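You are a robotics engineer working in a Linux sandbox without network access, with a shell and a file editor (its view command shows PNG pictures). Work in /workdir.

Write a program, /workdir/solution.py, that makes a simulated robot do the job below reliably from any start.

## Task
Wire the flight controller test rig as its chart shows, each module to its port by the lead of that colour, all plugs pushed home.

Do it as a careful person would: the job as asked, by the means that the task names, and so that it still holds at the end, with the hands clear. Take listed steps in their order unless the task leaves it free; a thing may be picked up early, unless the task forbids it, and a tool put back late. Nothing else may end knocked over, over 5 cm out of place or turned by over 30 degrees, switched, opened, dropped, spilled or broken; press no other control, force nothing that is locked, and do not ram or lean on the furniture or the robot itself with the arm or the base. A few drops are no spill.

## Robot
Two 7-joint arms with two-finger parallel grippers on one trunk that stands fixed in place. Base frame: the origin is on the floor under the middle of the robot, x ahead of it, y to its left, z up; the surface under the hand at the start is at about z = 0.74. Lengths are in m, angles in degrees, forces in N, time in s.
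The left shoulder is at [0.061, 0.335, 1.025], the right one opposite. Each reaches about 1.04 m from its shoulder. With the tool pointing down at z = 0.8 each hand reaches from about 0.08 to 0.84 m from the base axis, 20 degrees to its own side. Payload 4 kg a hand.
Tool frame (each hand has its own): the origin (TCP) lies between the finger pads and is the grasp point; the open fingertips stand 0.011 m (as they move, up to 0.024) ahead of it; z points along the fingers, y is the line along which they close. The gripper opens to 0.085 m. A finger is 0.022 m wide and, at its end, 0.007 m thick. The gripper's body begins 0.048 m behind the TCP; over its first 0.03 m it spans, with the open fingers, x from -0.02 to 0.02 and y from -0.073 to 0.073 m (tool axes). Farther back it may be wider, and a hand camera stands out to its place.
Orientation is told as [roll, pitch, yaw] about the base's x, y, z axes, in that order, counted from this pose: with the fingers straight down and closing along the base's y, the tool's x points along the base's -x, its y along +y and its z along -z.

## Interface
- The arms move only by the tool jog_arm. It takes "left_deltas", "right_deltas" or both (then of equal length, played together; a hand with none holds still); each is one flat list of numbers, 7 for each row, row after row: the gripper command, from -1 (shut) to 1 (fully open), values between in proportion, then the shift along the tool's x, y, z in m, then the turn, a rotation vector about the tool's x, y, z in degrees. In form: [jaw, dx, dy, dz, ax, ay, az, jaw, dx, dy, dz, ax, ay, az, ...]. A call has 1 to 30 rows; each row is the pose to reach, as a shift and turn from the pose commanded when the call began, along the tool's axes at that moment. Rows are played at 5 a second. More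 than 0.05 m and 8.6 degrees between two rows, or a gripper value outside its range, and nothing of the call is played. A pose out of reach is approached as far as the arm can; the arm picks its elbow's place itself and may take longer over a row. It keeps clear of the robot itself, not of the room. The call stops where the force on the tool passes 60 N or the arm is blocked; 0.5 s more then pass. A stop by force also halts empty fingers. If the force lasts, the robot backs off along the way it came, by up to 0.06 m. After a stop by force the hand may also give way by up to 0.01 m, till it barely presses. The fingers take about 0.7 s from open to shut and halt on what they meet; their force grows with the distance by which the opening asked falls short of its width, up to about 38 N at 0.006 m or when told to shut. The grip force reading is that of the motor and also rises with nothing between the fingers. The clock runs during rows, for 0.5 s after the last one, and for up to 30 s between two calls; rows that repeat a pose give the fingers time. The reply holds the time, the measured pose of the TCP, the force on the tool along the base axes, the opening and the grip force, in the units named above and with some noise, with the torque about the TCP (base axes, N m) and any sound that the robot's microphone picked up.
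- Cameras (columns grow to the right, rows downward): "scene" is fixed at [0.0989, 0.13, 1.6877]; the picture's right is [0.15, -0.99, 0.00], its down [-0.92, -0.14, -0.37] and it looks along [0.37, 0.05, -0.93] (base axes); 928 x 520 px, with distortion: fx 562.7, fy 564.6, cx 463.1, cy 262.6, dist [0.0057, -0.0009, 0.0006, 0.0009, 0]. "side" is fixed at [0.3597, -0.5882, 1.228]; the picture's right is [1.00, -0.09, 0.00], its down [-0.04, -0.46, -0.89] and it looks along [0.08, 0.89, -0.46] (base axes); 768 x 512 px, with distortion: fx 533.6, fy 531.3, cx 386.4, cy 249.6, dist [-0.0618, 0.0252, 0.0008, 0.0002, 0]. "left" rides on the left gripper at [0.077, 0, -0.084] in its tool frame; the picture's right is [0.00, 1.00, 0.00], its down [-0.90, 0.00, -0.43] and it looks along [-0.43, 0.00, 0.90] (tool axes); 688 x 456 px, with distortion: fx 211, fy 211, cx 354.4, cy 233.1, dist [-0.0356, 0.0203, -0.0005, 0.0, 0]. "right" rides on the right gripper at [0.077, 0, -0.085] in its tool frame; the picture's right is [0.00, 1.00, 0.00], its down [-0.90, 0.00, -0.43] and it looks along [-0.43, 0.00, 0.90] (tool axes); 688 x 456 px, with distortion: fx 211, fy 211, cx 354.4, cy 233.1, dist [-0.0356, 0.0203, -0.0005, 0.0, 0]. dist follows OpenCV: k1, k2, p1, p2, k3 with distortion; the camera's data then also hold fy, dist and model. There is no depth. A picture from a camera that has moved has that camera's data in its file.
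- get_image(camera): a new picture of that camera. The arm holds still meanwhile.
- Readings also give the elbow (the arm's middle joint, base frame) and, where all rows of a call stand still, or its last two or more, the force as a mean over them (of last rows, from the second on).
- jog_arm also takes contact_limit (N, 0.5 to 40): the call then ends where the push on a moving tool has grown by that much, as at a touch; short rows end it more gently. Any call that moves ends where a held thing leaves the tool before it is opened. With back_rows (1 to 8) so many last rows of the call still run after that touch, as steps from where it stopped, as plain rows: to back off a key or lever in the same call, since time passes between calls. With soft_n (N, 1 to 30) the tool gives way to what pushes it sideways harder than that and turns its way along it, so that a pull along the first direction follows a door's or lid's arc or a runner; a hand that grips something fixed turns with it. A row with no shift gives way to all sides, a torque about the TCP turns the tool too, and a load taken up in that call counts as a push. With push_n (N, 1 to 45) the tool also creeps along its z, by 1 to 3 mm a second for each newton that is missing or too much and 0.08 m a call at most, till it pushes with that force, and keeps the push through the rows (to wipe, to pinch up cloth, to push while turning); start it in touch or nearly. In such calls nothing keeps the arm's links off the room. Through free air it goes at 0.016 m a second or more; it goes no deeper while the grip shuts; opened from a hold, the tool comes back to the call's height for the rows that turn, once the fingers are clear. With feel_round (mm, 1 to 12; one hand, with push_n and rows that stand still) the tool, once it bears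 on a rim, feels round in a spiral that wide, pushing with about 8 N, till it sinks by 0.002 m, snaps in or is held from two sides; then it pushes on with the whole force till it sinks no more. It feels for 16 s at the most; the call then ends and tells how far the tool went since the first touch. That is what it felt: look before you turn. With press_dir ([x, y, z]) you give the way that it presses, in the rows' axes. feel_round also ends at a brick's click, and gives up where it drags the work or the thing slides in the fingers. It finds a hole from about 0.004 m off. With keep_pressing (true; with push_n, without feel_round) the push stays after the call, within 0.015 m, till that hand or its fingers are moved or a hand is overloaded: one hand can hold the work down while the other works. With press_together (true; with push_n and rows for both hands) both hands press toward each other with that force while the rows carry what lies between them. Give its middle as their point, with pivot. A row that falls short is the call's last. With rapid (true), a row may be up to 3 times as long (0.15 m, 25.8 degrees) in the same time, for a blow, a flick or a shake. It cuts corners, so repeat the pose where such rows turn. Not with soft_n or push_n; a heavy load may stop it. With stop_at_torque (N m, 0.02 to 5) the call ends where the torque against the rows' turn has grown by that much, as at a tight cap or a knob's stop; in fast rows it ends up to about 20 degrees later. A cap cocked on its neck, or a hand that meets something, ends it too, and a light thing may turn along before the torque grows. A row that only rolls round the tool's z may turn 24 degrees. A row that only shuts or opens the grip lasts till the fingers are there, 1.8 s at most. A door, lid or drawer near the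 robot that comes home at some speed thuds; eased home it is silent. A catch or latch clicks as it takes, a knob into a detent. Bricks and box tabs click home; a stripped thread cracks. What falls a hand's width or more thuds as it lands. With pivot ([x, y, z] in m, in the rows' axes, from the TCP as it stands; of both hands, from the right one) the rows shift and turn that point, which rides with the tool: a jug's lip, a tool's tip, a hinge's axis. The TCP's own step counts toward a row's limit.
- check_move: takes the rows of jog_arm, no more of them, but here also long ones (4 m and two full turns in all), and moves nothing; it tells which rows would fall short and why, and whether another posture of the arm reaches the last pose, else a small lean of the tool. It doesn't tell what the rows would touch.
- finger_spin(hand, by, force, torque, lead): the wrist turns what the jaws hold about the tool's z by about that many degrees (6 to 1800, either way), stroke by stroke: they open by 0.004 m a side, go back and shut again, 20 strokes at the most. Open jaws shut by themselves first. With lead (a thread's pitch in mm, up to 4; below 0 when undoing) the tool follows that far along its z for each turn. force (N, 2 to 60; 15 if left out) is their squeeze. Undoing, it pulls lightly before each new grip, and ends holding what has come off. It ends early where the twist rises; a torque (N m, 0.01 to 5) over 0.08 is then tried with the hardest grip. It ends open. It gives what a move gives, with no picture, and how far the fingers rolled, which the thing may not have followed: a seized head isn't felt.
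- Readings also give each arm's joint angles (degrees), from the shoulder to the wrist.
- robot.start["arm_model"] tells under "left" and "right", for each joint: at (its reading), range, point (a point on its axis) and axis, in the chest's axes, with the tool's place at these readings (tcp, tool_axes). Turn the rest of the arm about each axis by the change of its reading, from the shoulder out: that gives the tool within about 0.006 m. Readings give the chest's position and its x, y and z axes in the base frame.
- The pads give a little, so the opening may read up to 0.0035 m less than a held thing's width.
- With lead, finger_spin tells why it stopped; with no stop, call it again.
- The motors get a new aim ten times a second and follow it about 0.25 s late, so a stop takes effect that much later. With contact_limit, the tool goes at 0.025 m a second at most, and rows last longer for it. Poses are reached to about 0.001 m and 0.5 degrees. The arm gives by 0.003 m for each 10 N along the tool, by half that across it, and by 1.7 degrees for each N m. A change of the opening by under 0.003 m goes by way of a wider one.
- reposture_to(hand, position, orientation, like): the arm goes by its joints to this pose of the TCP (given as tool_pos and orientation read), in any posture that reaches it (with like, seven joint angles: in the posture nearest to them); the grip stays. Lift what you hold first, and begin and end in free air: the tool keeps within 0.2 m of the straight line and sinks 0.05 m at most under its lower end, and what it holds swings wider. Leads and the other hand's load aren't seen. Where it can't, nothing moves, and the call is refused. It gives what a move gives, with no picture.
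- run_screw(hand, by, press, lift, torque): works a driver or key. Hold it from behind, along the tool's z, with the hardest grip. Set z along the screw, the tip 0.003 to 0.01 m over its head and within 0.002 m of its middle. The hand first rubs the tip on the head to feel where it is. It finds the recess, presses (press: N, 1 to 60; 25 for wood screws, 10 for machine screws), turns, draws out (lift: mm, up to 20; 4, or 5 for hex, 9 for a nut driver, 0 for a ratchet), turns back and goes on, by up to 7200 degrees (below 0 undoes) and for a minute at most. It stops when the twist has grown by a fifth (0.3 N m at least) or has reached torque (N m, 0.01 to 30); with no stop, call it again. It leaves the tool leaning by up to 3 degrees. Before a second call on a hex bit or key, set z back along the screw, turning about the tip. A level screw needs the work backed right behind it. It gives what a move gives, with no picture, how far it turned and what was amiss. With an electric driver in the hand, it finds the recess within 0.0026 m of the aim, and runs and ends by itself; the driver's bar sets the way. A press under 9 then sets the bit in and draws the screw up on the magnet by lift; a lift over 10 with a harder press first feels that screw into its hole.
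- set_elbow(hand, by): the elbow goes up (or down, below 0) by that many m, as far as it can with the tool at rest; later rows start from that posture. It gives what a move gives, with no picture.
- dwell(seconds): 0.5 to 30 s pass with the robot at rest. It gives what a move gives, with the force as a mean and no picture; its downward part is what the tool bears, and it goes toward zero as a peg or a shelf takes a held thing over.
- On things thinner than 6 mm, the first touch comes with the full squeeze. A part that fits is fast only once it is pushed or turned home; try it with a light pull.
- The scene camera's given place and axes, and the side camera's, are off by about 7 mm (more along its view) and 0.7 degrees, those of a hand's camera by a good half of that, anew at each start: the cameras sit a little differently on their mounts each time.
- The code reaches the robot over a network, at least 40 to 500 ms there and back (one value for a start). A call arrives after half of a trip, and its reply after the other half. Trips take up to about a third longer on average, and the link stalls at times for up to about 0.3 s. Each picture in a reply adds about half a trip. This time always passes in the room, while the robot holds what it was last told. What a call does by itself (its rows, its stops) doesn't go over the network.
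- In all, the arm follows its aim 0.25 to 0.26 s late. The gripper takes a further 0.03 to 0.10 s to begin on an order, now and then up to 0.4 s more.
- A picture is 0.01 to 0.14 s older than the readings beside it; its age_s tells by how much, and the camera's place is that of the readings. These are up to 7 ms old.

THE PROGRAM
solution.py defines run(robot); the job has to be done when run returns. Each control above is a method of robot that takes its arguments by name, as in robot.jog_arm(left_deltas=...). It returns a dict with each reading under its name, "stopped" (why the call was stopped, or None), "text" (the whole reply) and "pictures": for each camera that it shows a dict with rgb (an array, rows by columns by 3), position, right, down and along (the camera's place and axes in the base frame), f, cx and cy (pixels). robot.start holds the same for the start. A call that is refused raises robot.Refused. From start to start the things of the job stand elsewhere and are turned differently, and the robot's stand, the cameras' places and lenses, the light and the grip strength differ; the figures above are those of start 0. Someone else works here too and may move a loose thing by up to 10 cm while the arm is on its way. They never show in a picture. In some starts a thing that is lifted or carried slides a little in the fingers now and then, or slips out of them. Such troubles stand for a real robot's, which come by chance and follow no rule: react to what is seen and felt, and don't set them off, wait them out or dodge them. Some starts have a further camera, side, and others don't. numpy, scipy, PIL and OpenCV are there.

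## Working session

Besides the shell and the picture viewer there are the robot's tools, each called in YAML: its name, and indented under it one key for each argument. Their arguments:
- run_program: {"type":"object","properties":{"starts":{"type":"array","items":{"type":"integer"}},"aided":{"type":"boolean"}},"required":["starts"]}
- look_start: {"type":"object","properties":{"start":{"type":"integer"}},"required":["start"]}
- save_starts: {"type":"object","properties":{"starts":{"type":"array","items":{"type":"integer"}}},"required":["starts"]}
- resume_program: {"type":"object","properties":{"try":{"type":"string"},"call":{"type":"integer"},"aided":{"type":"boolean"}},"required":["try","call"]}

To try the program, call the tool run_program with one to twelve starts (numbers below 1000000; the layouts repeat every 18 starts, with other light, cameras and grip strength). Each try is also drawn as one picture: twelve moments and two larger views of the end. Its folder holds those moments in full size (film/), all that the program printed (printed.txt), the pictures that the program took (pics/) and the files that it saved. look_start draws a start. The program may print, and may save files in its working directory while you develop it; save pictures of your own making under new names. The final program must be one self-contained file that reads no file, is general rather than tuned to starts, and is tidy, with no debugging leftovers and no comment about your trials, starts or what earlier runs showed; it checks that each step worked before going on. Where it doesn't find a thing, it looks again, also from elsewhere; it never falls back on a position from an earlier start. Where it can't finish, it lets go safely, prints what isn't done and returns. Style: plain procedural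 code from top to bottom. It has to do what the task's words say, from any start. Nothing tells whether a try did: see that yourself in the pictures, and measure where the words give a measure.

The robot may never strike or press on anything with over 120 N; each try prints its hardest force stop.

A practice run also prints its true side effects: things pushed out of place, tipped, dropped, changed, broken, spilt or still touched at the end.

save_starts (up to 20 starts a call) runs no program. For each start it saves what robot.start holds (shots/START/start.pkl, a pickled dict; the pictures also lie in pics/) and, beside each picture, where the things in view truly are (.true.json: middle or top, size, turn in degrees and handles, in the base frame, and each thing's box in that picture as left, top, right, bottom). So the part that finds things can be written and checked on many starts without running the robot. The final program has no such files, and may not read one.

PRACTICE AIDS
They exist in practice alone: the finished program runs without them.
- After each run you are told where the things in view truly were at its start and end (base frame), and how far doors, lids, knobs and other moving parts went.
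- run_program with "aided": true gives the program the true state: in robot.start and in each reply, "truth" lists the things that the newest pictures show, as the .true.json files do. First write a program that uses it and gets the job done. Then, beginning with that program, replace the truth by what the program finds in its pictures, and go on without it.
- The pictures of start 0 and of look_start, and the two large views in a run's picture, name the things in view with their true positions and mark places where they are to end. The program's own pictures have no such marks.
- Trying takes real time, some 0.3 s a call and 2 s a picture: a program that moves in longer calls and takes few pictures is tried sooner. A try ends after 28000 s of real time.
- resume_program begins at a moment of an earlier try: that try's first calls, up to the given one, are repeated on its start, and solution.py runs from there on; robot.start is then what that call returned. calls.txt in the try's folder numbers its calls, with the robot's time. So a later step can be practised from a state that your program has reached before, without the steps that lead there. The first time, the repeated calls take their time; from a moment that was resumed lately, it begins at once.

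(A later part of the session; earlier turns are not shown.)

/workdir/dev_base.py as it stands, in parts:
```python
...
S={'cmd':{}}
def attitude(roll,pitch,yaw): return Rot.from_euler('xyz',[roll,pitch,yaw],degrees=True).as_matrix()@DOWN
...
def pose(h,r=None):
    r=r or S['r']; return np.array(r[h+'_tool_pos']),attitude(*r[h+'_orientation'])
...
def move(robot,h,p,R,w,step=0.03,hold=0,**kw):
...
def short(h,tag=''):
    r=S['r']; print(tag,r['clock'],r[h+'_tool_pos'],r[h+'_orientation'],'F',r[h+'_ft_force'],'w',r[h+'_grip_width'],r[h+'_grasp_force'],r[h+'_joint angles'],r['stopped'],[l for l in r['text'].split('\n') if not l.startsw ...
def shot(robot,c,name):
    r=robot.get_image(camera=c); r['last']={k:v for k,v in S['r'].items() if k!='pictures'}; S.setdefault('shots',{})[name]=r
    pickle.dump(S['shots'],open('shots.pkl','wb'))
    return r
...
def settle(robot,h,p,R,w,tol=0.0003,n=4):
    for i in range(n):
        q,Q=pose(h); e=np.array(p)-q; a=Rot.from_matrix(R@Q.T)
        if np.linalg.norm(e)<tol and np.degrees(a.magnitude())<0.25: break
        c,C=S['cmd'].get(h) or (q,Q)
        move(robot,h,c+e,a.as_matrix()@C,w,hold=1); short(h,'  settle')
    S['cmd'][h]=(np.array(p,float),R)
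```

View /workdir/tmp/z.png

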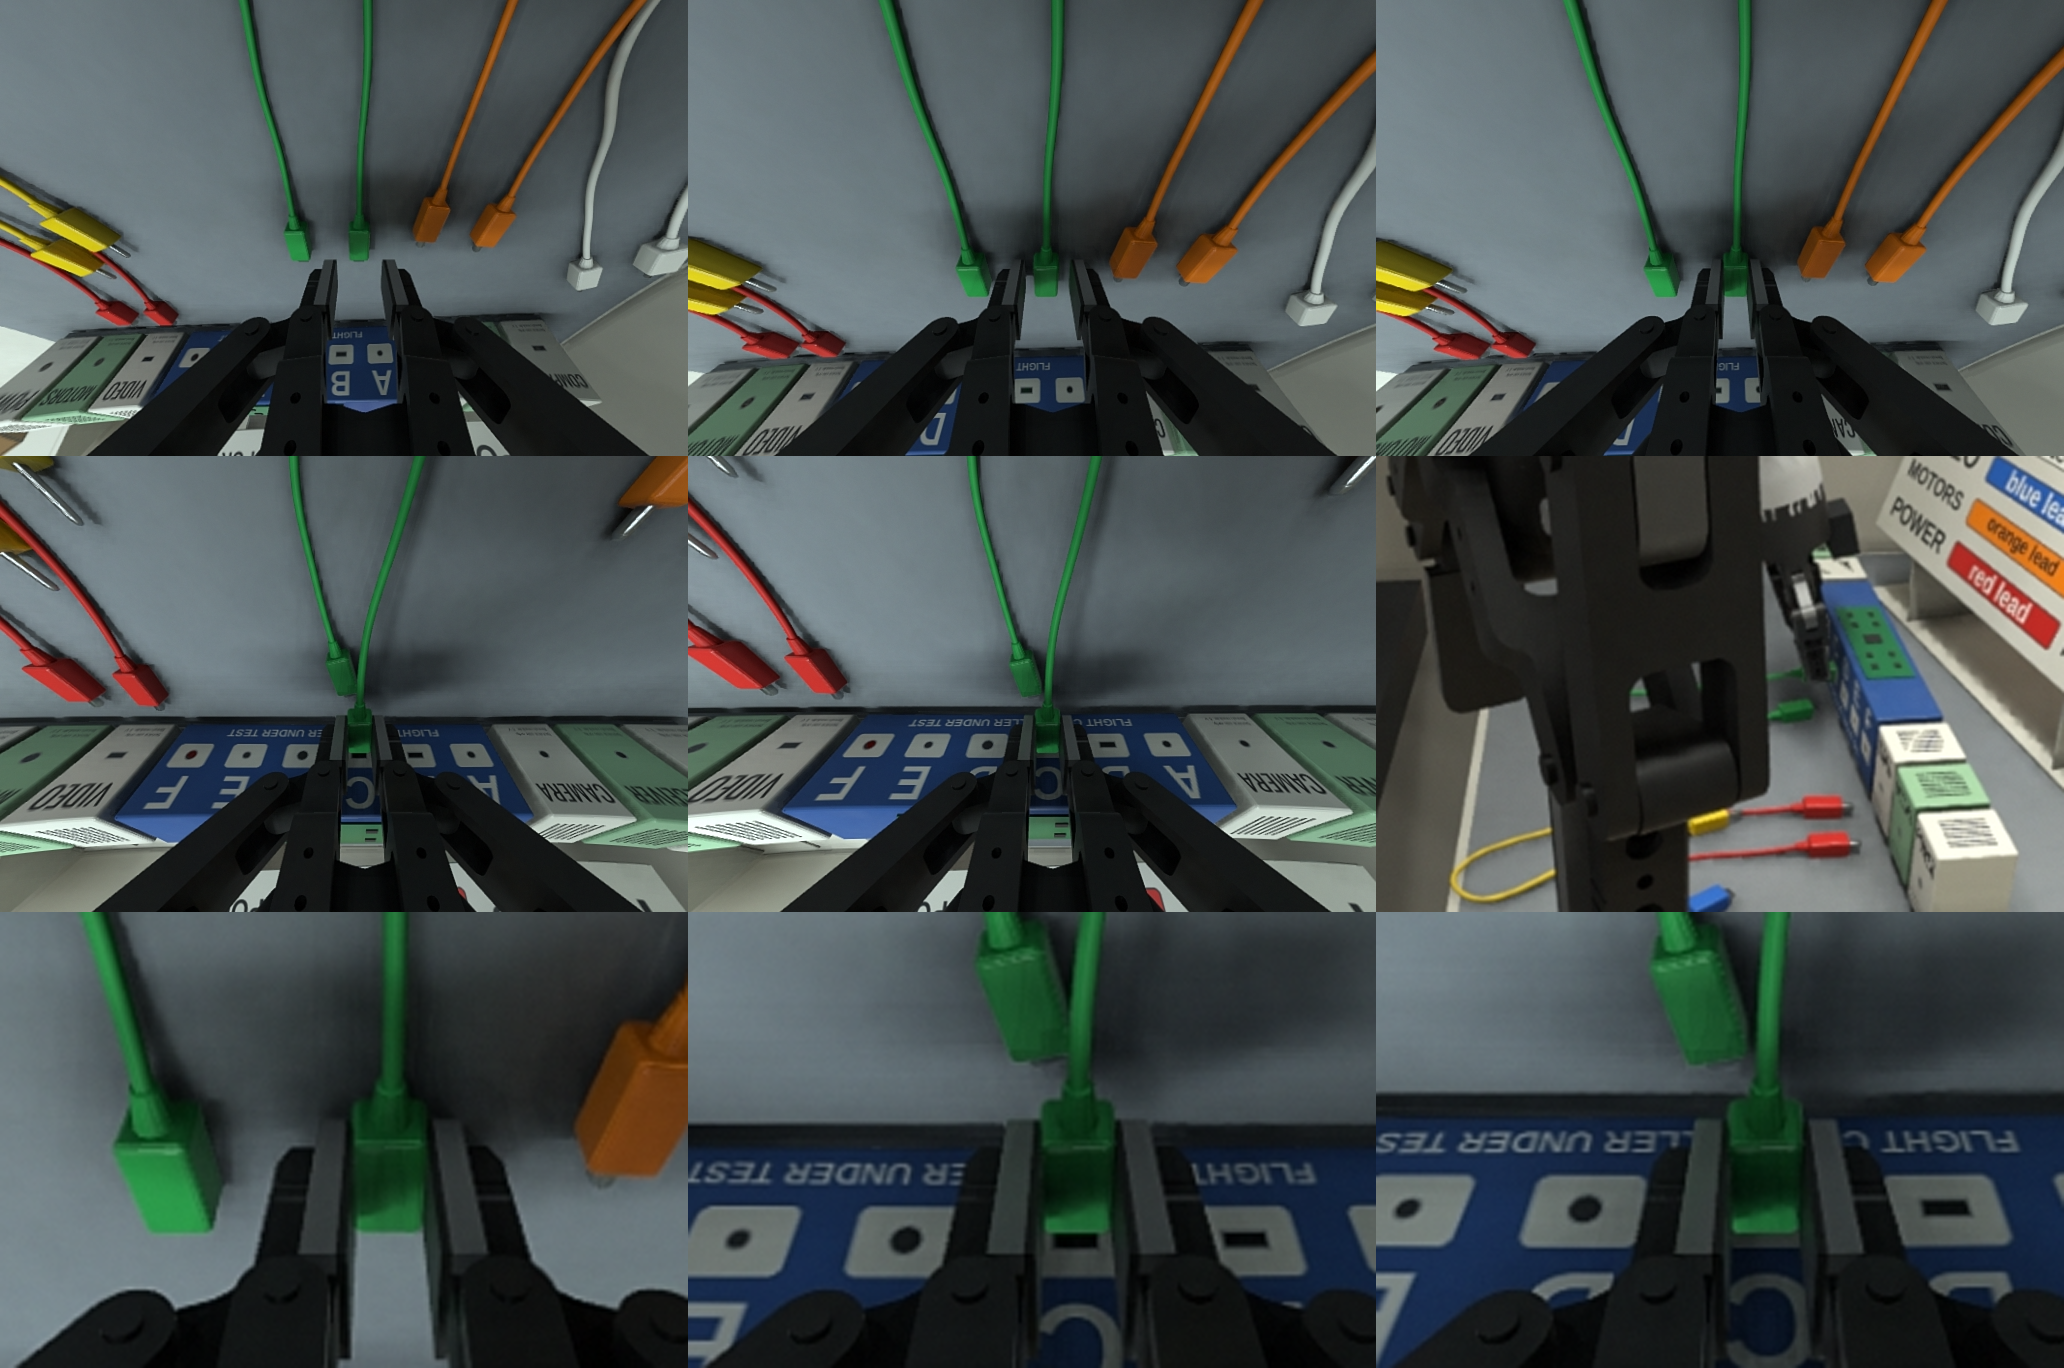

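```bash
cd /workdir; cat dev_base.py - > solution.py <<'E'
def tell(robot,tag):
    r=shot(robot,'scene',tag)
    r2=shot(robot,'side',tag+'_side')
    T={tuple(t['centre']):t for t in r['truth']+r2['truth'] if t['name']=='green plug'}
    print(tag,S['r']['left_tool_pos'],S['r']['left_ft_force'],[(t['centre'],t.get('yaw'),t.get('tilt')) for t in T.values()])
def run(robot):
    S['r']=robot.start; h='left'
    move(robot,'right',[0.25,-0.55,1.1],attitude(0,0,20),0.085)
    R=attitude(0,-15,0)
    g=np.array(pose(h)[0]); g[2]=0.771
    move(robot,h,g,R,0.0,step=0.01); tell(robot,'low')
    for i,d in enumerate([(0,0.03,0),(0,0.06,0),(0,0.09,0),(0.03,0.09,0),(0.06,0.09,0),(0.09,0.09,0),(0.09,0.09,0.03),(0.09,0.09,0.06),(0.06,0.06,0.1),(0.06,0.0,0.15),(0.06,-0.03,0.2),(0.08,-0.03,0.1),(0.1,-0.03,0.03)]):
        move(robot,h,g+d,R,0.0,step=0.01); tell(robot,f'm{i}')
E
grep -n "" runs/004_start0/calls.txt | sed -n 36,60p
```

```text
36:36 53.8 s jog_arm
37:37 56.5 s jog_arm
38:38 57.5 s dwell
39:39 58.7 s jog_arm
40:40 60.5 s jog_arm
41:41 61.5 s jog_arm
42:42 62.5 s jog_arm
43:43 63.5 s jog_arm
44:44 64.5 s jog_arm
45:45 64.5 s get_image
46:46 66.2 s jog_arm
47:47 67.2 s jog_arm
48:48 68.2 s jog_arm
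49:49 69.2 s jog_arm
50:50 70.1 s jog_arm
51:51 70.2 s get_image
52:52 71.9 s jog_arm
53:53 71.9 s get_image
54:54 73.4 s jog_arm
55:55 75.8 s jog_arm
56:56 76.7 s jog_arm
57:57 77.7 s jog_arm
58:58 78.7 s jog_arm
59:59 79.7 s jog_arm
60:60 79.8 s get_image
```

resume_program:
  try: "004_start0"
  call: 53
  aided: true

```text
start 0: the program ran to its end; ended at 100 s after 43 calls; force stops 0; side effects: wr green lead a is still touched; picture: runs/005_start0/film.png
truly, at the start (base frame, m): green lead middle [0.319, 0.224, 0.742]; green plug middle [0.423, 0.238, 0.746], turned -94.0 degrees; green plug middle [0.421, 0.196, 0.746], turned -94.0 degrees; yellow lead middle [0.318, 0.0, 0.743]; yellow plug middle [0.404, 0.055, 0.746], turned -73.0 degrees; yellow plug middle [0.429, 0.023, 0.747], turned -72.0 degrees; white lead middle [0.371, 0.393, 0.742]; white plug middle [0.459, 0.457, 0.746], turned -65.0 degrees; white plug middle [0.477, 0.419, 0.746], turned -65.0 degrees; blue lead middle [0.337, -0.135, 0.742]; blue plug middle [0.416, -0.066, 0.746], turned -60.0 degrees; blue plug middle [0.437, -0.102, 0.746], turned -60.0 degrees; orange lead middle [0.311, 0.323, 0.742]; orange plug middle [0.418, 0.326, 0.746], turned -100.0 degrees; orange plug middle [0.41, 0.284, 0.746], turned -100.0 degrees; red lead middle [0.405, 0.012, 0.742]
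truly, at the end (base frame, m): green lead middle [0.415, 0.238, 0.752]; green plug middle [0.524, 0.21, 0.779], turned -90.0 degrees; green plug middle [0.452, 0.144, 0.746], turned -138.0 degrees; yellow lead middle [0.318, 0.0, 0.743]; yellow plug middle [0.404, 0.055, 0.746], turned -73.0 degrees; yellow plug middle [0.429, 0.023, 0.747], turned -72.0 degrees; white lead middle [0.37, 0.396, 0.742]; white plug middle [0.459, 0.457, 0.746], turned -65.0 degrees; white plug middle [0.477, 0.419, 0.746], turned -65.0 degrees; blue lead middle [0.337, -0.135, 0.742]; blue plug middle [0.416, -0.066, 0.746], turned -60.0 degrees; blue plug middle [0.437, -0.102, 0.746], turned -60.0 degrees; orange lead middle [0.316, 0.333, 0.742]; orange plug middle [0.413, 0.366, 0.746], turned -80.0 degrees; orange plug middle [0.419, 0.352, 0.746], turned -76.0 degrees; red lead middle [0.405, 0.012, 0.742]
low [0.417, 0.2387, 0.7706] [0.4, -0.2, 0.3] [([0.423, 0.239, 0.749], -90.0, 89), ([0.421, 0.196, 0.746], -94.0, 90)]
m0 [0.4163, 0.269, 0.7707] [0.2, 0.4, 0.4] [([0.422, 0.269, 0.749], -90.0, 89), ([0.421, 0.196, 0.746], -94.0, 90)]
m1 [0.4171, 0.2991, 0.7725] [-0.8, -1.9, 3.8] [([0.423, 0.299, 0.751], -90.0, 89), ([0.421, 0.196, 0.746], -94.0, 90)]
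m2 [0.4159, 0.3291, 0.7723] [0.1, -1.7, 4.3] [([0.422, 0.329, 0.751], -90.0, 89), ([0.421, 0.197, 0.746], -103.0, 90)]
m3 [0.4479, 0.3292, 0.7711] [0.1, -0.1, -0.7] [([0.454, 0.329, 0.75], -90.0, 89), ([0.421, 0.198, 0.746], -108.0, 90)]
m4 [0.4778, 0.3303, 0.7722] [1.2, 0.8, 0.3] [([0.484, 0.331, 0.751], -90.0, 89), ([0.422, 0.198, 0.746], -114.0, 90)]
m5 [0.5078, 0.3274, 0.772] [-0.1, -1.0, 0.0] [([0.514, 0.327, 0.751], -90.0, 89), ([0.425, 0.197, 0.746], -124.0, 90)]
m6 [0.5068, 0.329, 0.8023] [0.1, 0.4, -0.1] [([0.513, 0.329, 0.781], -90.0, 89), ([0.426, 0.196, 0.746], -128.0, 90)]
m7 [0.5056, 0.3282, 0.8317] [0.2, 0.0, -0.5] [([0.512, 0.328, 0.81], -90.0, 89), ([0.43, 0.191, 0.746], -139.0, 90)]
m8 [0.4765, 0.2969, 0.8716] [0.1, -0.1, -0.4] [([0.483, 0.297, 0.85], -90.0, 89), ([0.432, 0.189, 0.746], -138.0, 90)]
m9 [0.4775, 0.2382, 0.9216] [-1.2, -1.1, 0.4] [([0.483, 0.238, 0.9], -90.0, 89), ([0.438, 0.179, 0.75], -137.0, 76)]
m10 [0.4769, 0.2087, 0.9721] [-0.5, 0.1, 0.2] [([0.483, 0.209, 0.951], -90.0, 89), ([0.436, 0.163, 0.757], -153.0, 48), ([0.483, 0.209, 0.95], -90.0, 89), ([0.436, 0.162, 0.757], -154.0, 49)]
m11 [0.4965, 0.2094, 0.8709] [0.0, 0.6, 0.0] [([0.503, 0.209, 0.85], -90.0, 89), ([0.439, 0.154, 0.747], -151.0, 90), ([0.44, 0.153, 0.747], -154.0, 90)]
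m12 [0.5183, 0.2102, 0.8006] [-0.2, -0.8, 0.0] [([0.524, 0.21, 0.779], -90.0, 89), ([0.452, 0.144, 0.746], -138.0, 90)]
```

```bash
cd /workdir; D=$(ls -d runs/* | tail -1); cat $D/printed.txt; python3 -c "
import pickle,cv2,numpy as np
d=pickle.load(open('$D/shots.pkl','rb'))
ims=[cv2.resize(d[k]['pictures']['side']['rgb'][160:340,230:500,::-1],(540,360),interpolation=cv2.INTER_CUBIC) for k in d if 'side' in k][2:]
cv2.imwrite('tmp/z.png',np.vstack([np.hstack(ims[i:i+3]) for i in (0,3,6,9)]))
"
```

```text
low [0.417, 0.2387, 0.7706] [0.4, -0.2, 0.3] [([0.423, 0.239, 0.749], -90.0, 89), ([0.421, 0.196, 0.746], -94.0, 90)]
m0 [0.4163, 0.269, 0.7707] [0.2, 0.4, 0.4] [([0.422, 0.269, 0.749], -90.0, 89), ([0.421, 0.196, 0.746], -94.0, 90)]
m1 [0.4171, 0.2991, 0.7725] [-0.8, -1.9, 3.8] [([0.423, 0.299, 0.751], -90.0, 89), ([0.421, 0.196, 0.746], -94.0, 90)]
m2 [0.4159, 0.3291, 0.7723] [0.1, -1.7, 4.3] [([0.422, 0.329, 0.751], -90.0, 89), ([0.421, 0.197, 0.746], -103.0, 90)]
m3 [0.4479, 0.3292, 0.7711] [0.1, -0.1, -0.7] [([0.454, 0.329, 0.75], -90.0, 89), ([0.421, 0.198, 0.746], -108.0, 90)]
m4 [0.4778, 0.3303, 0.7722] [1.2, 0.8, 0.3] [([0.484, 0.331, 0.751], -90.0, 89), ([0.422, 0.198, 0.746], -114.0, 90)]
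m5 [0.5078, 0.3274, 0.772] [-0.1, -1.0, 0.0] [([0.514, 0.327, 0.751], -90.0, 89), ([0.425, 0.197, 0.746], -124.0, 90)]
m6 [0.5068, 0.329, 0.8023] [0.1, 0.4, -0.1] [([0.513, 0.329, 0.781], -90.0, 89), ([0.426, 0.196, 0.746], -128.0, 90)]
m7 [0.5056, 0.3282, 0.8317] [0.2, 0.0, -0.5] [([0.512, 0.328, 0.81], -90.0, 89), ([0.43, 0.191, 0.746], -139.0, 90)]
m8 [0.4765, 0.2969, 0.8716] [0.1, -0.1, -0.4] [([0.483, 0.297, 0.85], -90.0, 89), ([0.432, 0.189, 0.746], -138.0, 90)]
m9 [0.4775, 0.2382, 0.9216] [-1.2, -1.1, 0.4] [([0.483, 0.238, 0.9], -90.0, 89), ([0.438, 0.179, 0.75], -137.0, 76)]
m10 [0.4769, 0.2087, 0.9721] [-0.5, 0.1, 0.2] [([0.483, 0.209, 0.951], -90.0, 89), ([0.436, 0.163, 0.757], -153.0, 48), ([0.483, 0.209, 0.95], -90.0, 89), ([0.436, 0.162, 0.757], -154.0, 49)]
m11 [0.4965, 0.2094, 0.8709] [0.0, 0.6, 0.0] [([0.503, 0.209, 0.85], -90.0, 89), ([0.439, 0.154, 0.747], -151.0, 90), ([0.44, 0.153, 0.747], -154.0, 90)]
m12 [0.5183, 0.2102, 0.8006] [-0.2, -0.8, 0.0] [([0.524, 0.21, 0.779], -90.0, 89), ([0.452, 0.144, 0.746], -138.0, 90)]
```

View /workdir/tmp/z.png

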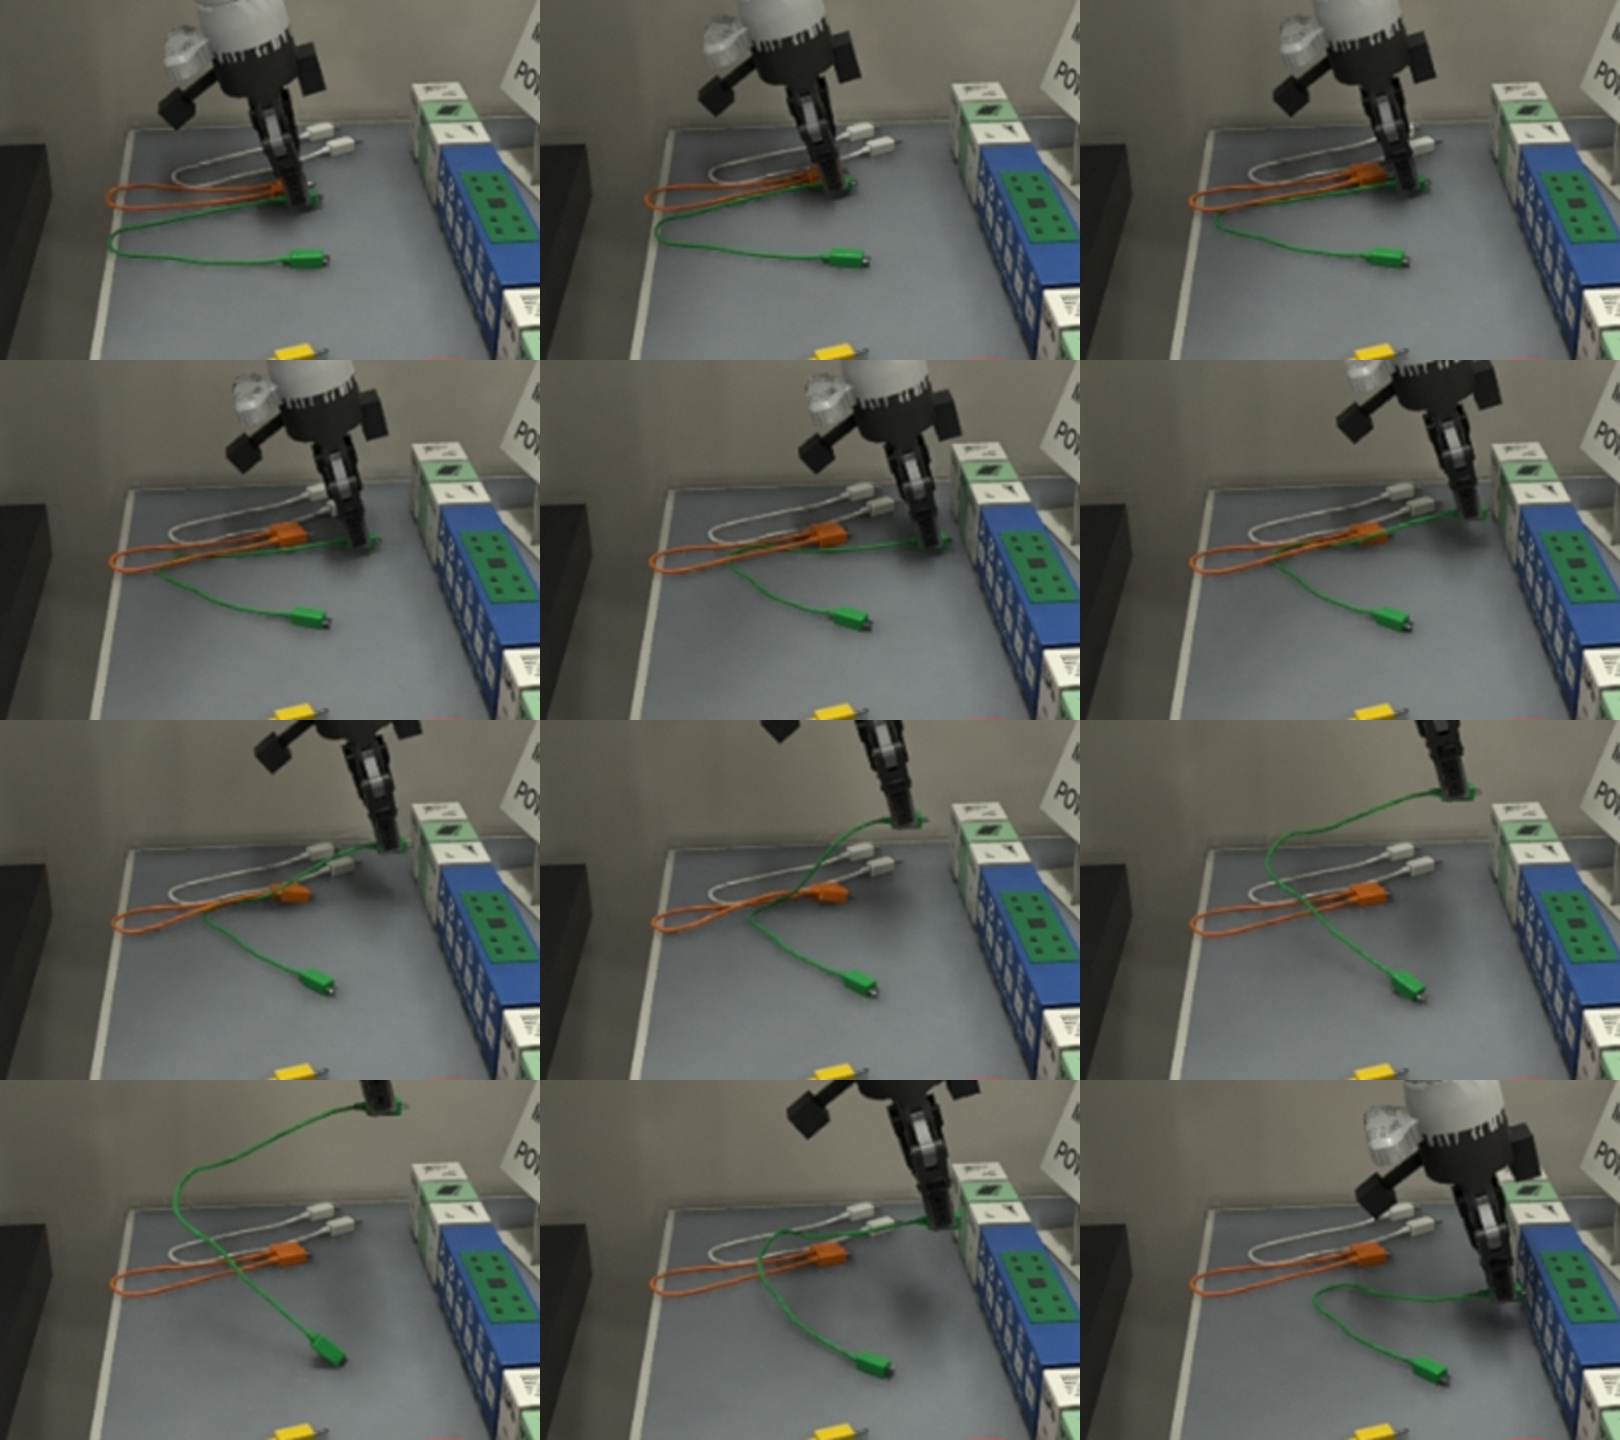

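```bash
cd /workdir; sed -i "s/\[l for l in r\['text'\].split('\\\\n') if not l.startswith(STD)\]/[l for l in r['text'].split('\\\\n') if not l.startswith(STD) and 'allow a turn' not in l and not l.startswith('stopped')]/; s/,r\[h+'_joint angles'\],r\['stopped'\],/,(r['stopped'] or '')[:200],/; s/; short(h,'  settle')//" dev_base.py; cat dev_base.py - > solution.py <<'E'
def run(robot):
    S['r']=robot.start; h='left'
    R=attitude(0,-15,0)
    home=np.array([0.5269,0.174,0.7978])
    pre=home-[0.011,0,0]
    for dy,dz in [(0.001,0),(0.002,0),(0.003,0),(0,0.001),(0,0.002),(0,-0.001),(0,-0.002),(0,0.003),(0,-0.003)]:
        p=pre+[0,dy,dz]
        move(robot,h,p,R,0.0,hold=1); settle(robot,h,p,R,0.0,n=2); short(h,f'-- {dy} {dz}')
        move(robot,h,p+[0.015,0,0],R,0.0,step=0.002,contact_limit=6); short(h,'   push')
        move(robot,h,pre,R,0.0,step=0.005,hold=1); short(h,'   back')
    for dy,dz in [(0.003,0.002),(-0.001,-0.0035)]:
        p=pre+[0,dy,dz]
        move(robot,h,p,R,0.0,hold=1); settle(robot,h,p,R,0.0,n=2); short(h,f'-- {dy} {dz}')
        t=time.time()
        S['r']=robot.jog_arm(left_deltas=[-1,0,0,0,0,0,0]*3,push_n=18,feel_round=5,press_dir=[float(v) for v in R.T@[1,0,0]]); S['cmd'][h]=None; short(h,'   feel'); print(time.time()-t)
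        shot(robot,h,f'feel{dy}')
        q=pose(h)[0]
        for d in (0.003,0.006,0.008,0.010,0.012,0.014,0.017,0.02,0.025):
            move(robot,h,q-[d,0,0],R,0.0,hold=2); short(h,f'   pull {d}')
E
```

```text
(no output)
```

resume_program:
  try: "004_start0"
  call: 59
  aided: true

```text
start 0: the program ran to its end; ended at 173 s after 72 calls; force stops 0; side effects: wr green lead a is still touched; picture: runs/006_start0/film.png
truly, at the start (base frame, m): green lead middle [0.319, 0.224, 0.742]; green plug middle [0.423, 0.238, 0.746], turned -94.0 degrees; green plug middle [0.421, 0.196, 0.746], turned -94.0 degrees; yellow lead middle [0.318, 0.0, 0.743]; yellow plug middle [0.404, 0.055, 0.746], turned -73.0 degrees; yellow plug middle [0.429, 0.023, 0.747], turned -72.0 degrees; white lead middle [0.371, 0.393, 0.742]; white plug middle [0.459, 0.457, 0.746], turned -65.0 degrees; white plug middle [0.477, 0.419, 0.746], turned -65.0 degrees; blue lead middle [0.337, -0.135, 0.742]; blue plug middle [0.416, -0.066, 0.746], turned -60.0 degrees; blue plug middle [0.437, -0.102, 0.746], turned -60.0 degrees; orange lead middle [0.311, 0.323, 0.742]; orange plug middle [0.418, 0.326, 0.746], turned -100.0 degrees; orange plug middle [0.41, 0.284, 0.746], turned -100.0 degrees; red lead middle [0.405, 0.012, 0.742]
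truly, at the end (base frame, m): green lead middle [0.414, 0.158, 0.75]; green plug middle [0.51, 0.172, 0.777], turned -90.0 degrees; green plug middle [0.519, 0.163, 0.746], turned -76.0 degrees; yellow lead middle [0.318, 0.0, 0.743]; yellow plug middle [0.404, 0.055, 0.746], turned -73.0 degrees; yellow plug middle [0.429, 0.023, 0.747], turned -72.0 degrees; white lead middle [0.371, 0.393, 0.742]; white plug middle [0.459, 0.457, 0.746], turned -65.0 degrees; white plug middle [0.477, 0.419, 0.746], turned -65.0 degrees; blue lead middle [0.337, -0.135, 0.742]; blue plug middle [0.416, -0.066, 0.746], turned -60.0 degrees; blue plug middle [0.437, -0.102, 0.746], turned -60.0 degrees; orange lead middle [0.311, 0.323, 0.742]; orange plug middle [0.418, 0.326, 0.746], turned -100.0 degrees; orange plug middle [0.41, 0.284, 0.746], turned -100.0 degrees; red lead middle [0.405, 0.012, 0.742]
] w 0.0142 37.9 stopped in row 3 (left hand): it sank and bears again, or is held from two sides; the commanded pose is now the measured one ['the left tool went since the first touch: [0.0073, -0.0028, 0.0005]', 'heard: snap']
10.525951385498047
   pull 0.003 142.0 [0.5265, 0.174, 0.7986] [0.1, -15.0, -0.1] F [2.4, 0.6, -2.0] w 0.0142 38.4  []
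   pull 0.006 143.2 [0.5263, 0.174, 0.7984] [0.1, -15.4, 0.0] F [7.6, 1.3, -3.2] w 0.0142 38.5  []
   pull 0.008 144.4 [0.5247, 0.1739, 0.7987] [0.1, -15.4, 0.0] F [8.1, 1.5, -5.4] w 0.0142 37.5  []
   pull 0.01 145.6 [0.5184, 0.173, 0.7999] [0.0, -15.0, -0.1] F [0.3, 0.1, 0.0] w 0.0142 38.0  ['heard: pop']
   pull 0.012 146.8 [0.5167, 0.1734, 0.7989] [0.1, -15.0, -0.1] F [0.1, -1.0, 0.0] w 0.0142 37.2  []
   pull 0.014 147.9 [0.5149, 0.1729, 0.799] [0.1, -15.0, -0.1] F [-0.8, 1.1, 0.4] w 0.0142 38.0  []
   pull 0.017 149.1 [0.5119, 0.1726, 0.8] [0.1, -15.0, -0.1] F [0.3, 0.1, -0.5] w 0.0142 37.6  []
   pull 0.02 150.3 [0.5083, 0.1726, 0.7999] [0.1, -15.0, -0.1] F [0.8, 0.0, 0.1] w 0.0142 37.7  []
   pull 0.025 151.5 [0.503, 0.1728, 0.8005] [0.1, -15.0, -0.1] F [0.0, 0.1, 0.1] w 0.0142 38.0  []
-- -0.001 -0.0035 153.6 [0.5158, 0.1728, 0.7943] [0.1, -15.0, -0.1] F [-1.0, -0.8, -0.6] w 0.0142 37.4  []
   feel 162.3 [0.5296, 0.1733, 0.8] [2.4, -12.4, -0.6] F [-0.5, 0.6, -0.8] w 0.0142 37.8 stopped in row 3 (left hand): it sank and bears again, or is held from two sides; the commanded pose is now the measured one ['the left tool went since the first touch: [0.0092, 0.0012, 0.006]', 'heard: snap']
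17.785852193832397
   pull 0.003 163.7 [0.5288, 0.1741, 0.7992] [0.3, -14.9, 0.0] F [2.7, 0.2, -1.9] w 0.0142 37.7  []
   pull 0.006 164.9 [0.528, 0.1738, 0.799] [0.2, -15.3, 0.0] F [8.0, 0.4, -3.4] w 0.0142 37.7  []
   pull 0.008 166.0 [0.5212, 0.1732, 0.8003] [0.2, -14.8, -0.1] F [-0.3, 0.0, 0.1] w 0.0142 37.9  ['heard: pop']
   pull 0.01 167.2 [0.5197, 0.1731, 0.7998] [0.2, -14.8, -0.1] F [-0.1, -0.7, -0.7] w 0.0142 37.9  []
   pull 0.012 168.5 [0.5188, 0.173, 0.8001] [0.2, -14.8, -0.1] F [0.1, -0.2, -0.2] w 0.0142 37.6  []
   pull 0.014 169.7 [0.5168, 0.1725, 0.7998] [0.2, -14.8, -0.1] F [0.7, -0.2, -0.3] w 0.0142 37.6  []
   pull 0.017 170.9 [0.5139, 0.1719, 0.7997] [0.2, -14.8, -0.1] F [-0.7, 0.0, -0.5] w 0.0142 37.7  []
   pull 0.02 172.1 [0.5117, 0.1728, 0.7997] [0.2, -14.8, -0.1] F [-0.4, -0.4, -0.5] w 0.0142 36.8  []
   pull 0.025 173.3 [0.507, 0.1725, 0.7996] [0.2, -14.8, -0.1] F [-0.9, -0.8, -0.6] w 0.0142 37.6  []
```

```bash
cd /workdir; D=$(ls -d runs/* | tail -1); cat $D/printed.txt | sed 's/stopped in row \([0-9]*\) (left hand): the force on the tool changed by as much as was asked; the commanded pose now lies on the row.s line, as far along as the tool got/STOP\1/'
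```

```text
-- 0.001 0 82.4 [0.5163, 0.1758, 0.7964] [0.0, -15.2, 0.1] F [-0.1, 0.3, 0.4] w 0.0142 38.2  []
   push 83.8 [0.5195, 0.175, 0.7976] [-0.1, -15.3, 0.0] F [1.1, 0.0, 1.3] w 0.0142 37.6 STOP4 []
   back 84.8 [0.5154, 0.1735, 0.7967] [-0.1, -14.8, 0.1] F [0.1, 0.4, -0.2] w 0.0142 37.8  []
-- 0.002 0 87.8 [0.5162, 0.1767, 0.7978] [0.5, -15.2, -0.5] F [0.4, 0.5, 0.1] w 0.0142 38.2  []
   push 89.3 [0.5202, 0.1756, 0.7974] [0.4, -15.2, -0.6] F [-0.2, -2.1, -0.1] w 0.0142 37.9 STOP5 []
   back 90.3 [0.5163, 0.1746, 0.7978] [-0.2, -14.8, 0.4] F [0.9, 0.2, 0.3] w 0.0142 38.1  []
-- 0.003 0 93.3 [0.5149, 0.177, 0.7975] [-0.2, -15.3, 0.4] F [0.5, -0.2, 0.0] w 0.0142 37.8  []
   push 95.0 [0.5202, 0.177, 0.7978] [-0.1, -15.0, 0.4] F [-1.4, 0.3, -0.5] w 0.0142 37.6 STOP6 []
   back 96.2 [0.5168, 0.1743, 0.7976] [-0.1, -15.0, -0.1] F [0.2, -0.1, 0.7] w 0.0142 37.9  []
-- 0 0.001 99.2 [0.5162, 0.1741, 0.7994] [0.4, -15.0, -0.3] F [0.8, 0.3, -0.8] w 0.0142 38.0  []
   push 100.8 [0.5201, 0.1744, 0.7982] [0.4, -14.9, -0.2] F [1.4, 0.5, -3.3] w 0.0142 38.2 STOP5 []
   back 101.8 [0.516, 0.1737, 0.7994] [-0.2, -14.9, -0.1] F [-0.1, 0.1, -0.8] w 0.0142 38.3  []
-- 0 0.002 104.8 [0.5157, 0.1741, 0.8005] [-0.1, -15.4, -0.1] F [0.3, 0.5, -0.3] w 0.0142 37.9  []
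   push 106.5 [0.5212, 0.1752, 0.7986] [-0.1, -15.0, -0.2] F [0.7, 0.3, -1.2] w 0.0142 37.6 STOP6 []
   back 107.7 [0.5161, 0.1742, 0.7998] [0.0, -15.4, 0.2] F [0.1, -0.1, -0.1] w 0.0142 38.0  []
-- 0 -0.001 110.7 [0.5164, 0.174, 0.7967] [0.0, -14.9, 0.2] F [0.1, -1.0, 1.1] w 0.0142 37.6  []
   push 112.3 [0.5208, 0.1734, 0.7985] [0.0, -15.0, 0.3] F [-2.2, -0.4, 2.8] w 0.0142 37.9 STOP5 []
   back 113.3 [0.5169, 0.1743, 0.7956] [0.0, -15.1, -0.1] F [0.4, 0.1, -0.1] w 0.0142 38.1  []
-- 0 -0.002 116.3 [0.5157, 0.1731, 0.7957] [0.1, -15.1, -0.1] F [-0.8, 0.9, 0.1] w 0.0142 38.3  []
   push 118.0 [0.5204, 0.1725, 0.7956] [0.0, -14.6, -0.1] F [-1.2, 0.0, 0.7] w 0.0142 38.1 STOP6 []
   back 119.2 [0.5155, 0.1733, 0.7978] [0.1, -15.1, -0.1] F [-0.6, 0.1, 0.2] w 0.0142 38.0  []
-- 0 0.003 122.2 [0.5151, 0.1742, 0.8012] [-0.1, -15.1, 0.2] F [-0.2, 1.0, -0.2] w 0.0142 37.5  []
   push 123.9 [0.5202, 0.1739, 0.8007] [-0.1, -14.8, 0.2] F [-1.5, -0.4, -0.2] w 0.0142 38.3 STOP6 []
   back 125.1 [0.5158, 0.1739, 0.7975] [0.0, -15.2, -0.1] F [-0.7, -0.4, 0.3] w 0.0142 38.2  []
-- 0 -0.003 128.1 [0.516, 0.1739, 0.7951] [-0.1, -14.7, -0.1] F [0.4, -0.3, -0.3] w 0.0142 37.7  []
   push 129.9 [0.5202, 0.174, 0.7947] [0.0, -14.5, -0.1] F [-0.4, 0.4, -1.5] w 0.0142 37.6 STOP6 []
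   back 131.1 [0.5172, 0.1733, 0.7984] [0.1, -15.3, 0.1] F [-0.4, -0.3, -0.2] w 0.0142 37.7  []
-- 0.003 0.002 134.0 [0.5151, 0.1768, 0.8003] [0.0, -14.8, -0.3] F [0.9, 0.2, 0.1] w 0.0142 38.1  []
   feel 140.7 [0.5278, 0.1734, 0.8003] [0.9, -11.2, 0.0] F [-1.2, -0.5, -0.1] w 0.0142 37.9 stopped in row 3 (left hand): it sank and bears again, or is held from two sides; the commanded pose is now the measured one ['the left tool went since the first touch: [0.0073, -0.0028, 0.0005]', 'heard: snap']
10.525951385498047
   pull 0.003 142.0 [0.5265, 0.174, 0.7986] [0.1, -15.0, -0.1] F [2.4, 0.6, -2.0] w 0.0142 38.4  []
   pull 0.006 143.2 [0.5263, 0.174, 0.7984] [0.1, -15.4, 0.0] F [7.6, 1.3, -3.2] w 0.0142 38.5  []
   pull 0.008 144.4 [0.5247, 0.1739, 0.7987] [0.1, -15.4, 0.0] F [8.1, 1.5, -5.4] w 0.0142 37.5  []
   pull 0.01 145.6 [0.5184, 0.173, 0.7999] [0.0, -15.0, -0.1] F [0.3, 0.1, 0.0] w 0.0142 38.0  ['heard: pop']
   pull 0.012 146.8 [0.5167, 0.1734, 0.7989] [0.1, -15.0, -0.1] F [0.1, -1.0, 0.0] w 0.0142 37.2  []
   pull 0.014 147.9 [0.5149, 0.1729, 0.799] [0.1, -15.0, -0.1] F [-0.8, 1.1, 0.4] w 0.0142 38.0  []
   pull 0.017 149.1 [0.5119, 0.1726, 0.8] [0.1, -15.0, -0.1] F [0.3, 0.1, -0.5] w 0.0142 37.6  []
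   pull 0.02 150.3 [0.5083, 0.1726, 0.7999] [0.1, -15.0, -0.1] F [0.8, 0.0, 0.1] w 0.0142 37.7  []
   pull 0.025 151.5 [0.503, 0.1728, 0.8005] [0.1, -15.0, -0.1] F [0.0, 0.1, 0.1] w 0.0142 38.0  []
-- -0.001 -0.0035 153.6 [0.5158, 0.1728, 0.7943] [0.1, -15.0, -0.1] F [-1.0, -0.8, -0.6] w 0.0142 37.4  []
   feel 162.3 [0.5296, 0.1733, 0.8] [2.4, -12.4, -0.6] F [-0.5, 0.6, -0.8] w 0.0142 37.8 stopped in row 3 (left hand): it sank and bears again, or is held from two sides; the commanded pose is now the measured one ['the left tool went since the first touch: [0.0092, 0.0012, 0.006]', 'heard: snap']
17.785852193832397
   pull 0.003 163.7 [0.5288, 0.1741, 0.7992] [0.3, -14.9, 0.0] F [2.7, 0.2, -1.9] w 0.0142 37.7  []
   pull 0.006 164.9 [0.528, 0.1738, 0.799] [0.2, -15.3, 0.0] F [8.0, 0.4, -3.4] w 0.0142 37.7  []
   pull 0.008 166.0 [0.5212, 0.1732, 0.8003] [0.2, -14.8, -0.1] F [-0.3, 0.0, 0.1] w 0.0142 37.9  ['heard: pop']
   pull 0.01 167.2 [0.5197, 0.1731, 0.7998] [0.2, -14.8, -0.1] F [-0.1, -0.7, -0.7] w 0.0142 37.9  []
   pull 0.012 168.5 [0.5188, 0.173, 0.8001] [0.2, -14.8, -0.1] F [0.1, -0.2, -0.2] w 0.0142 37.6  []
   pull 0.014 169.7 [0.5168, 0.1725, 0.7998] [0.2, -14.8, -0.1] F [0.7, -0.2, -0.3] w 0.0142 37.6  []
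   pull 0.017 170.9 [0.5139, 0.1719, 0.7997] [0.2, -14.8, -0.1] F [-0.7, 0.0, -0.5] w 0.0142 37.7  []
   pull 0.02 172.1 [0.5117, 0.1728, 0.7997] [0.2, -14.8, -0.1] F [-0.4, -0.4, -0.5] w 0.0142 36.8  []
   pull 0.025 173.3 [0.507, 0.1725, 0.7996] [0.2, -14.8, -0.1] F [-0.9, -0.8, -0.6] w 0.0142 37.6  []
```

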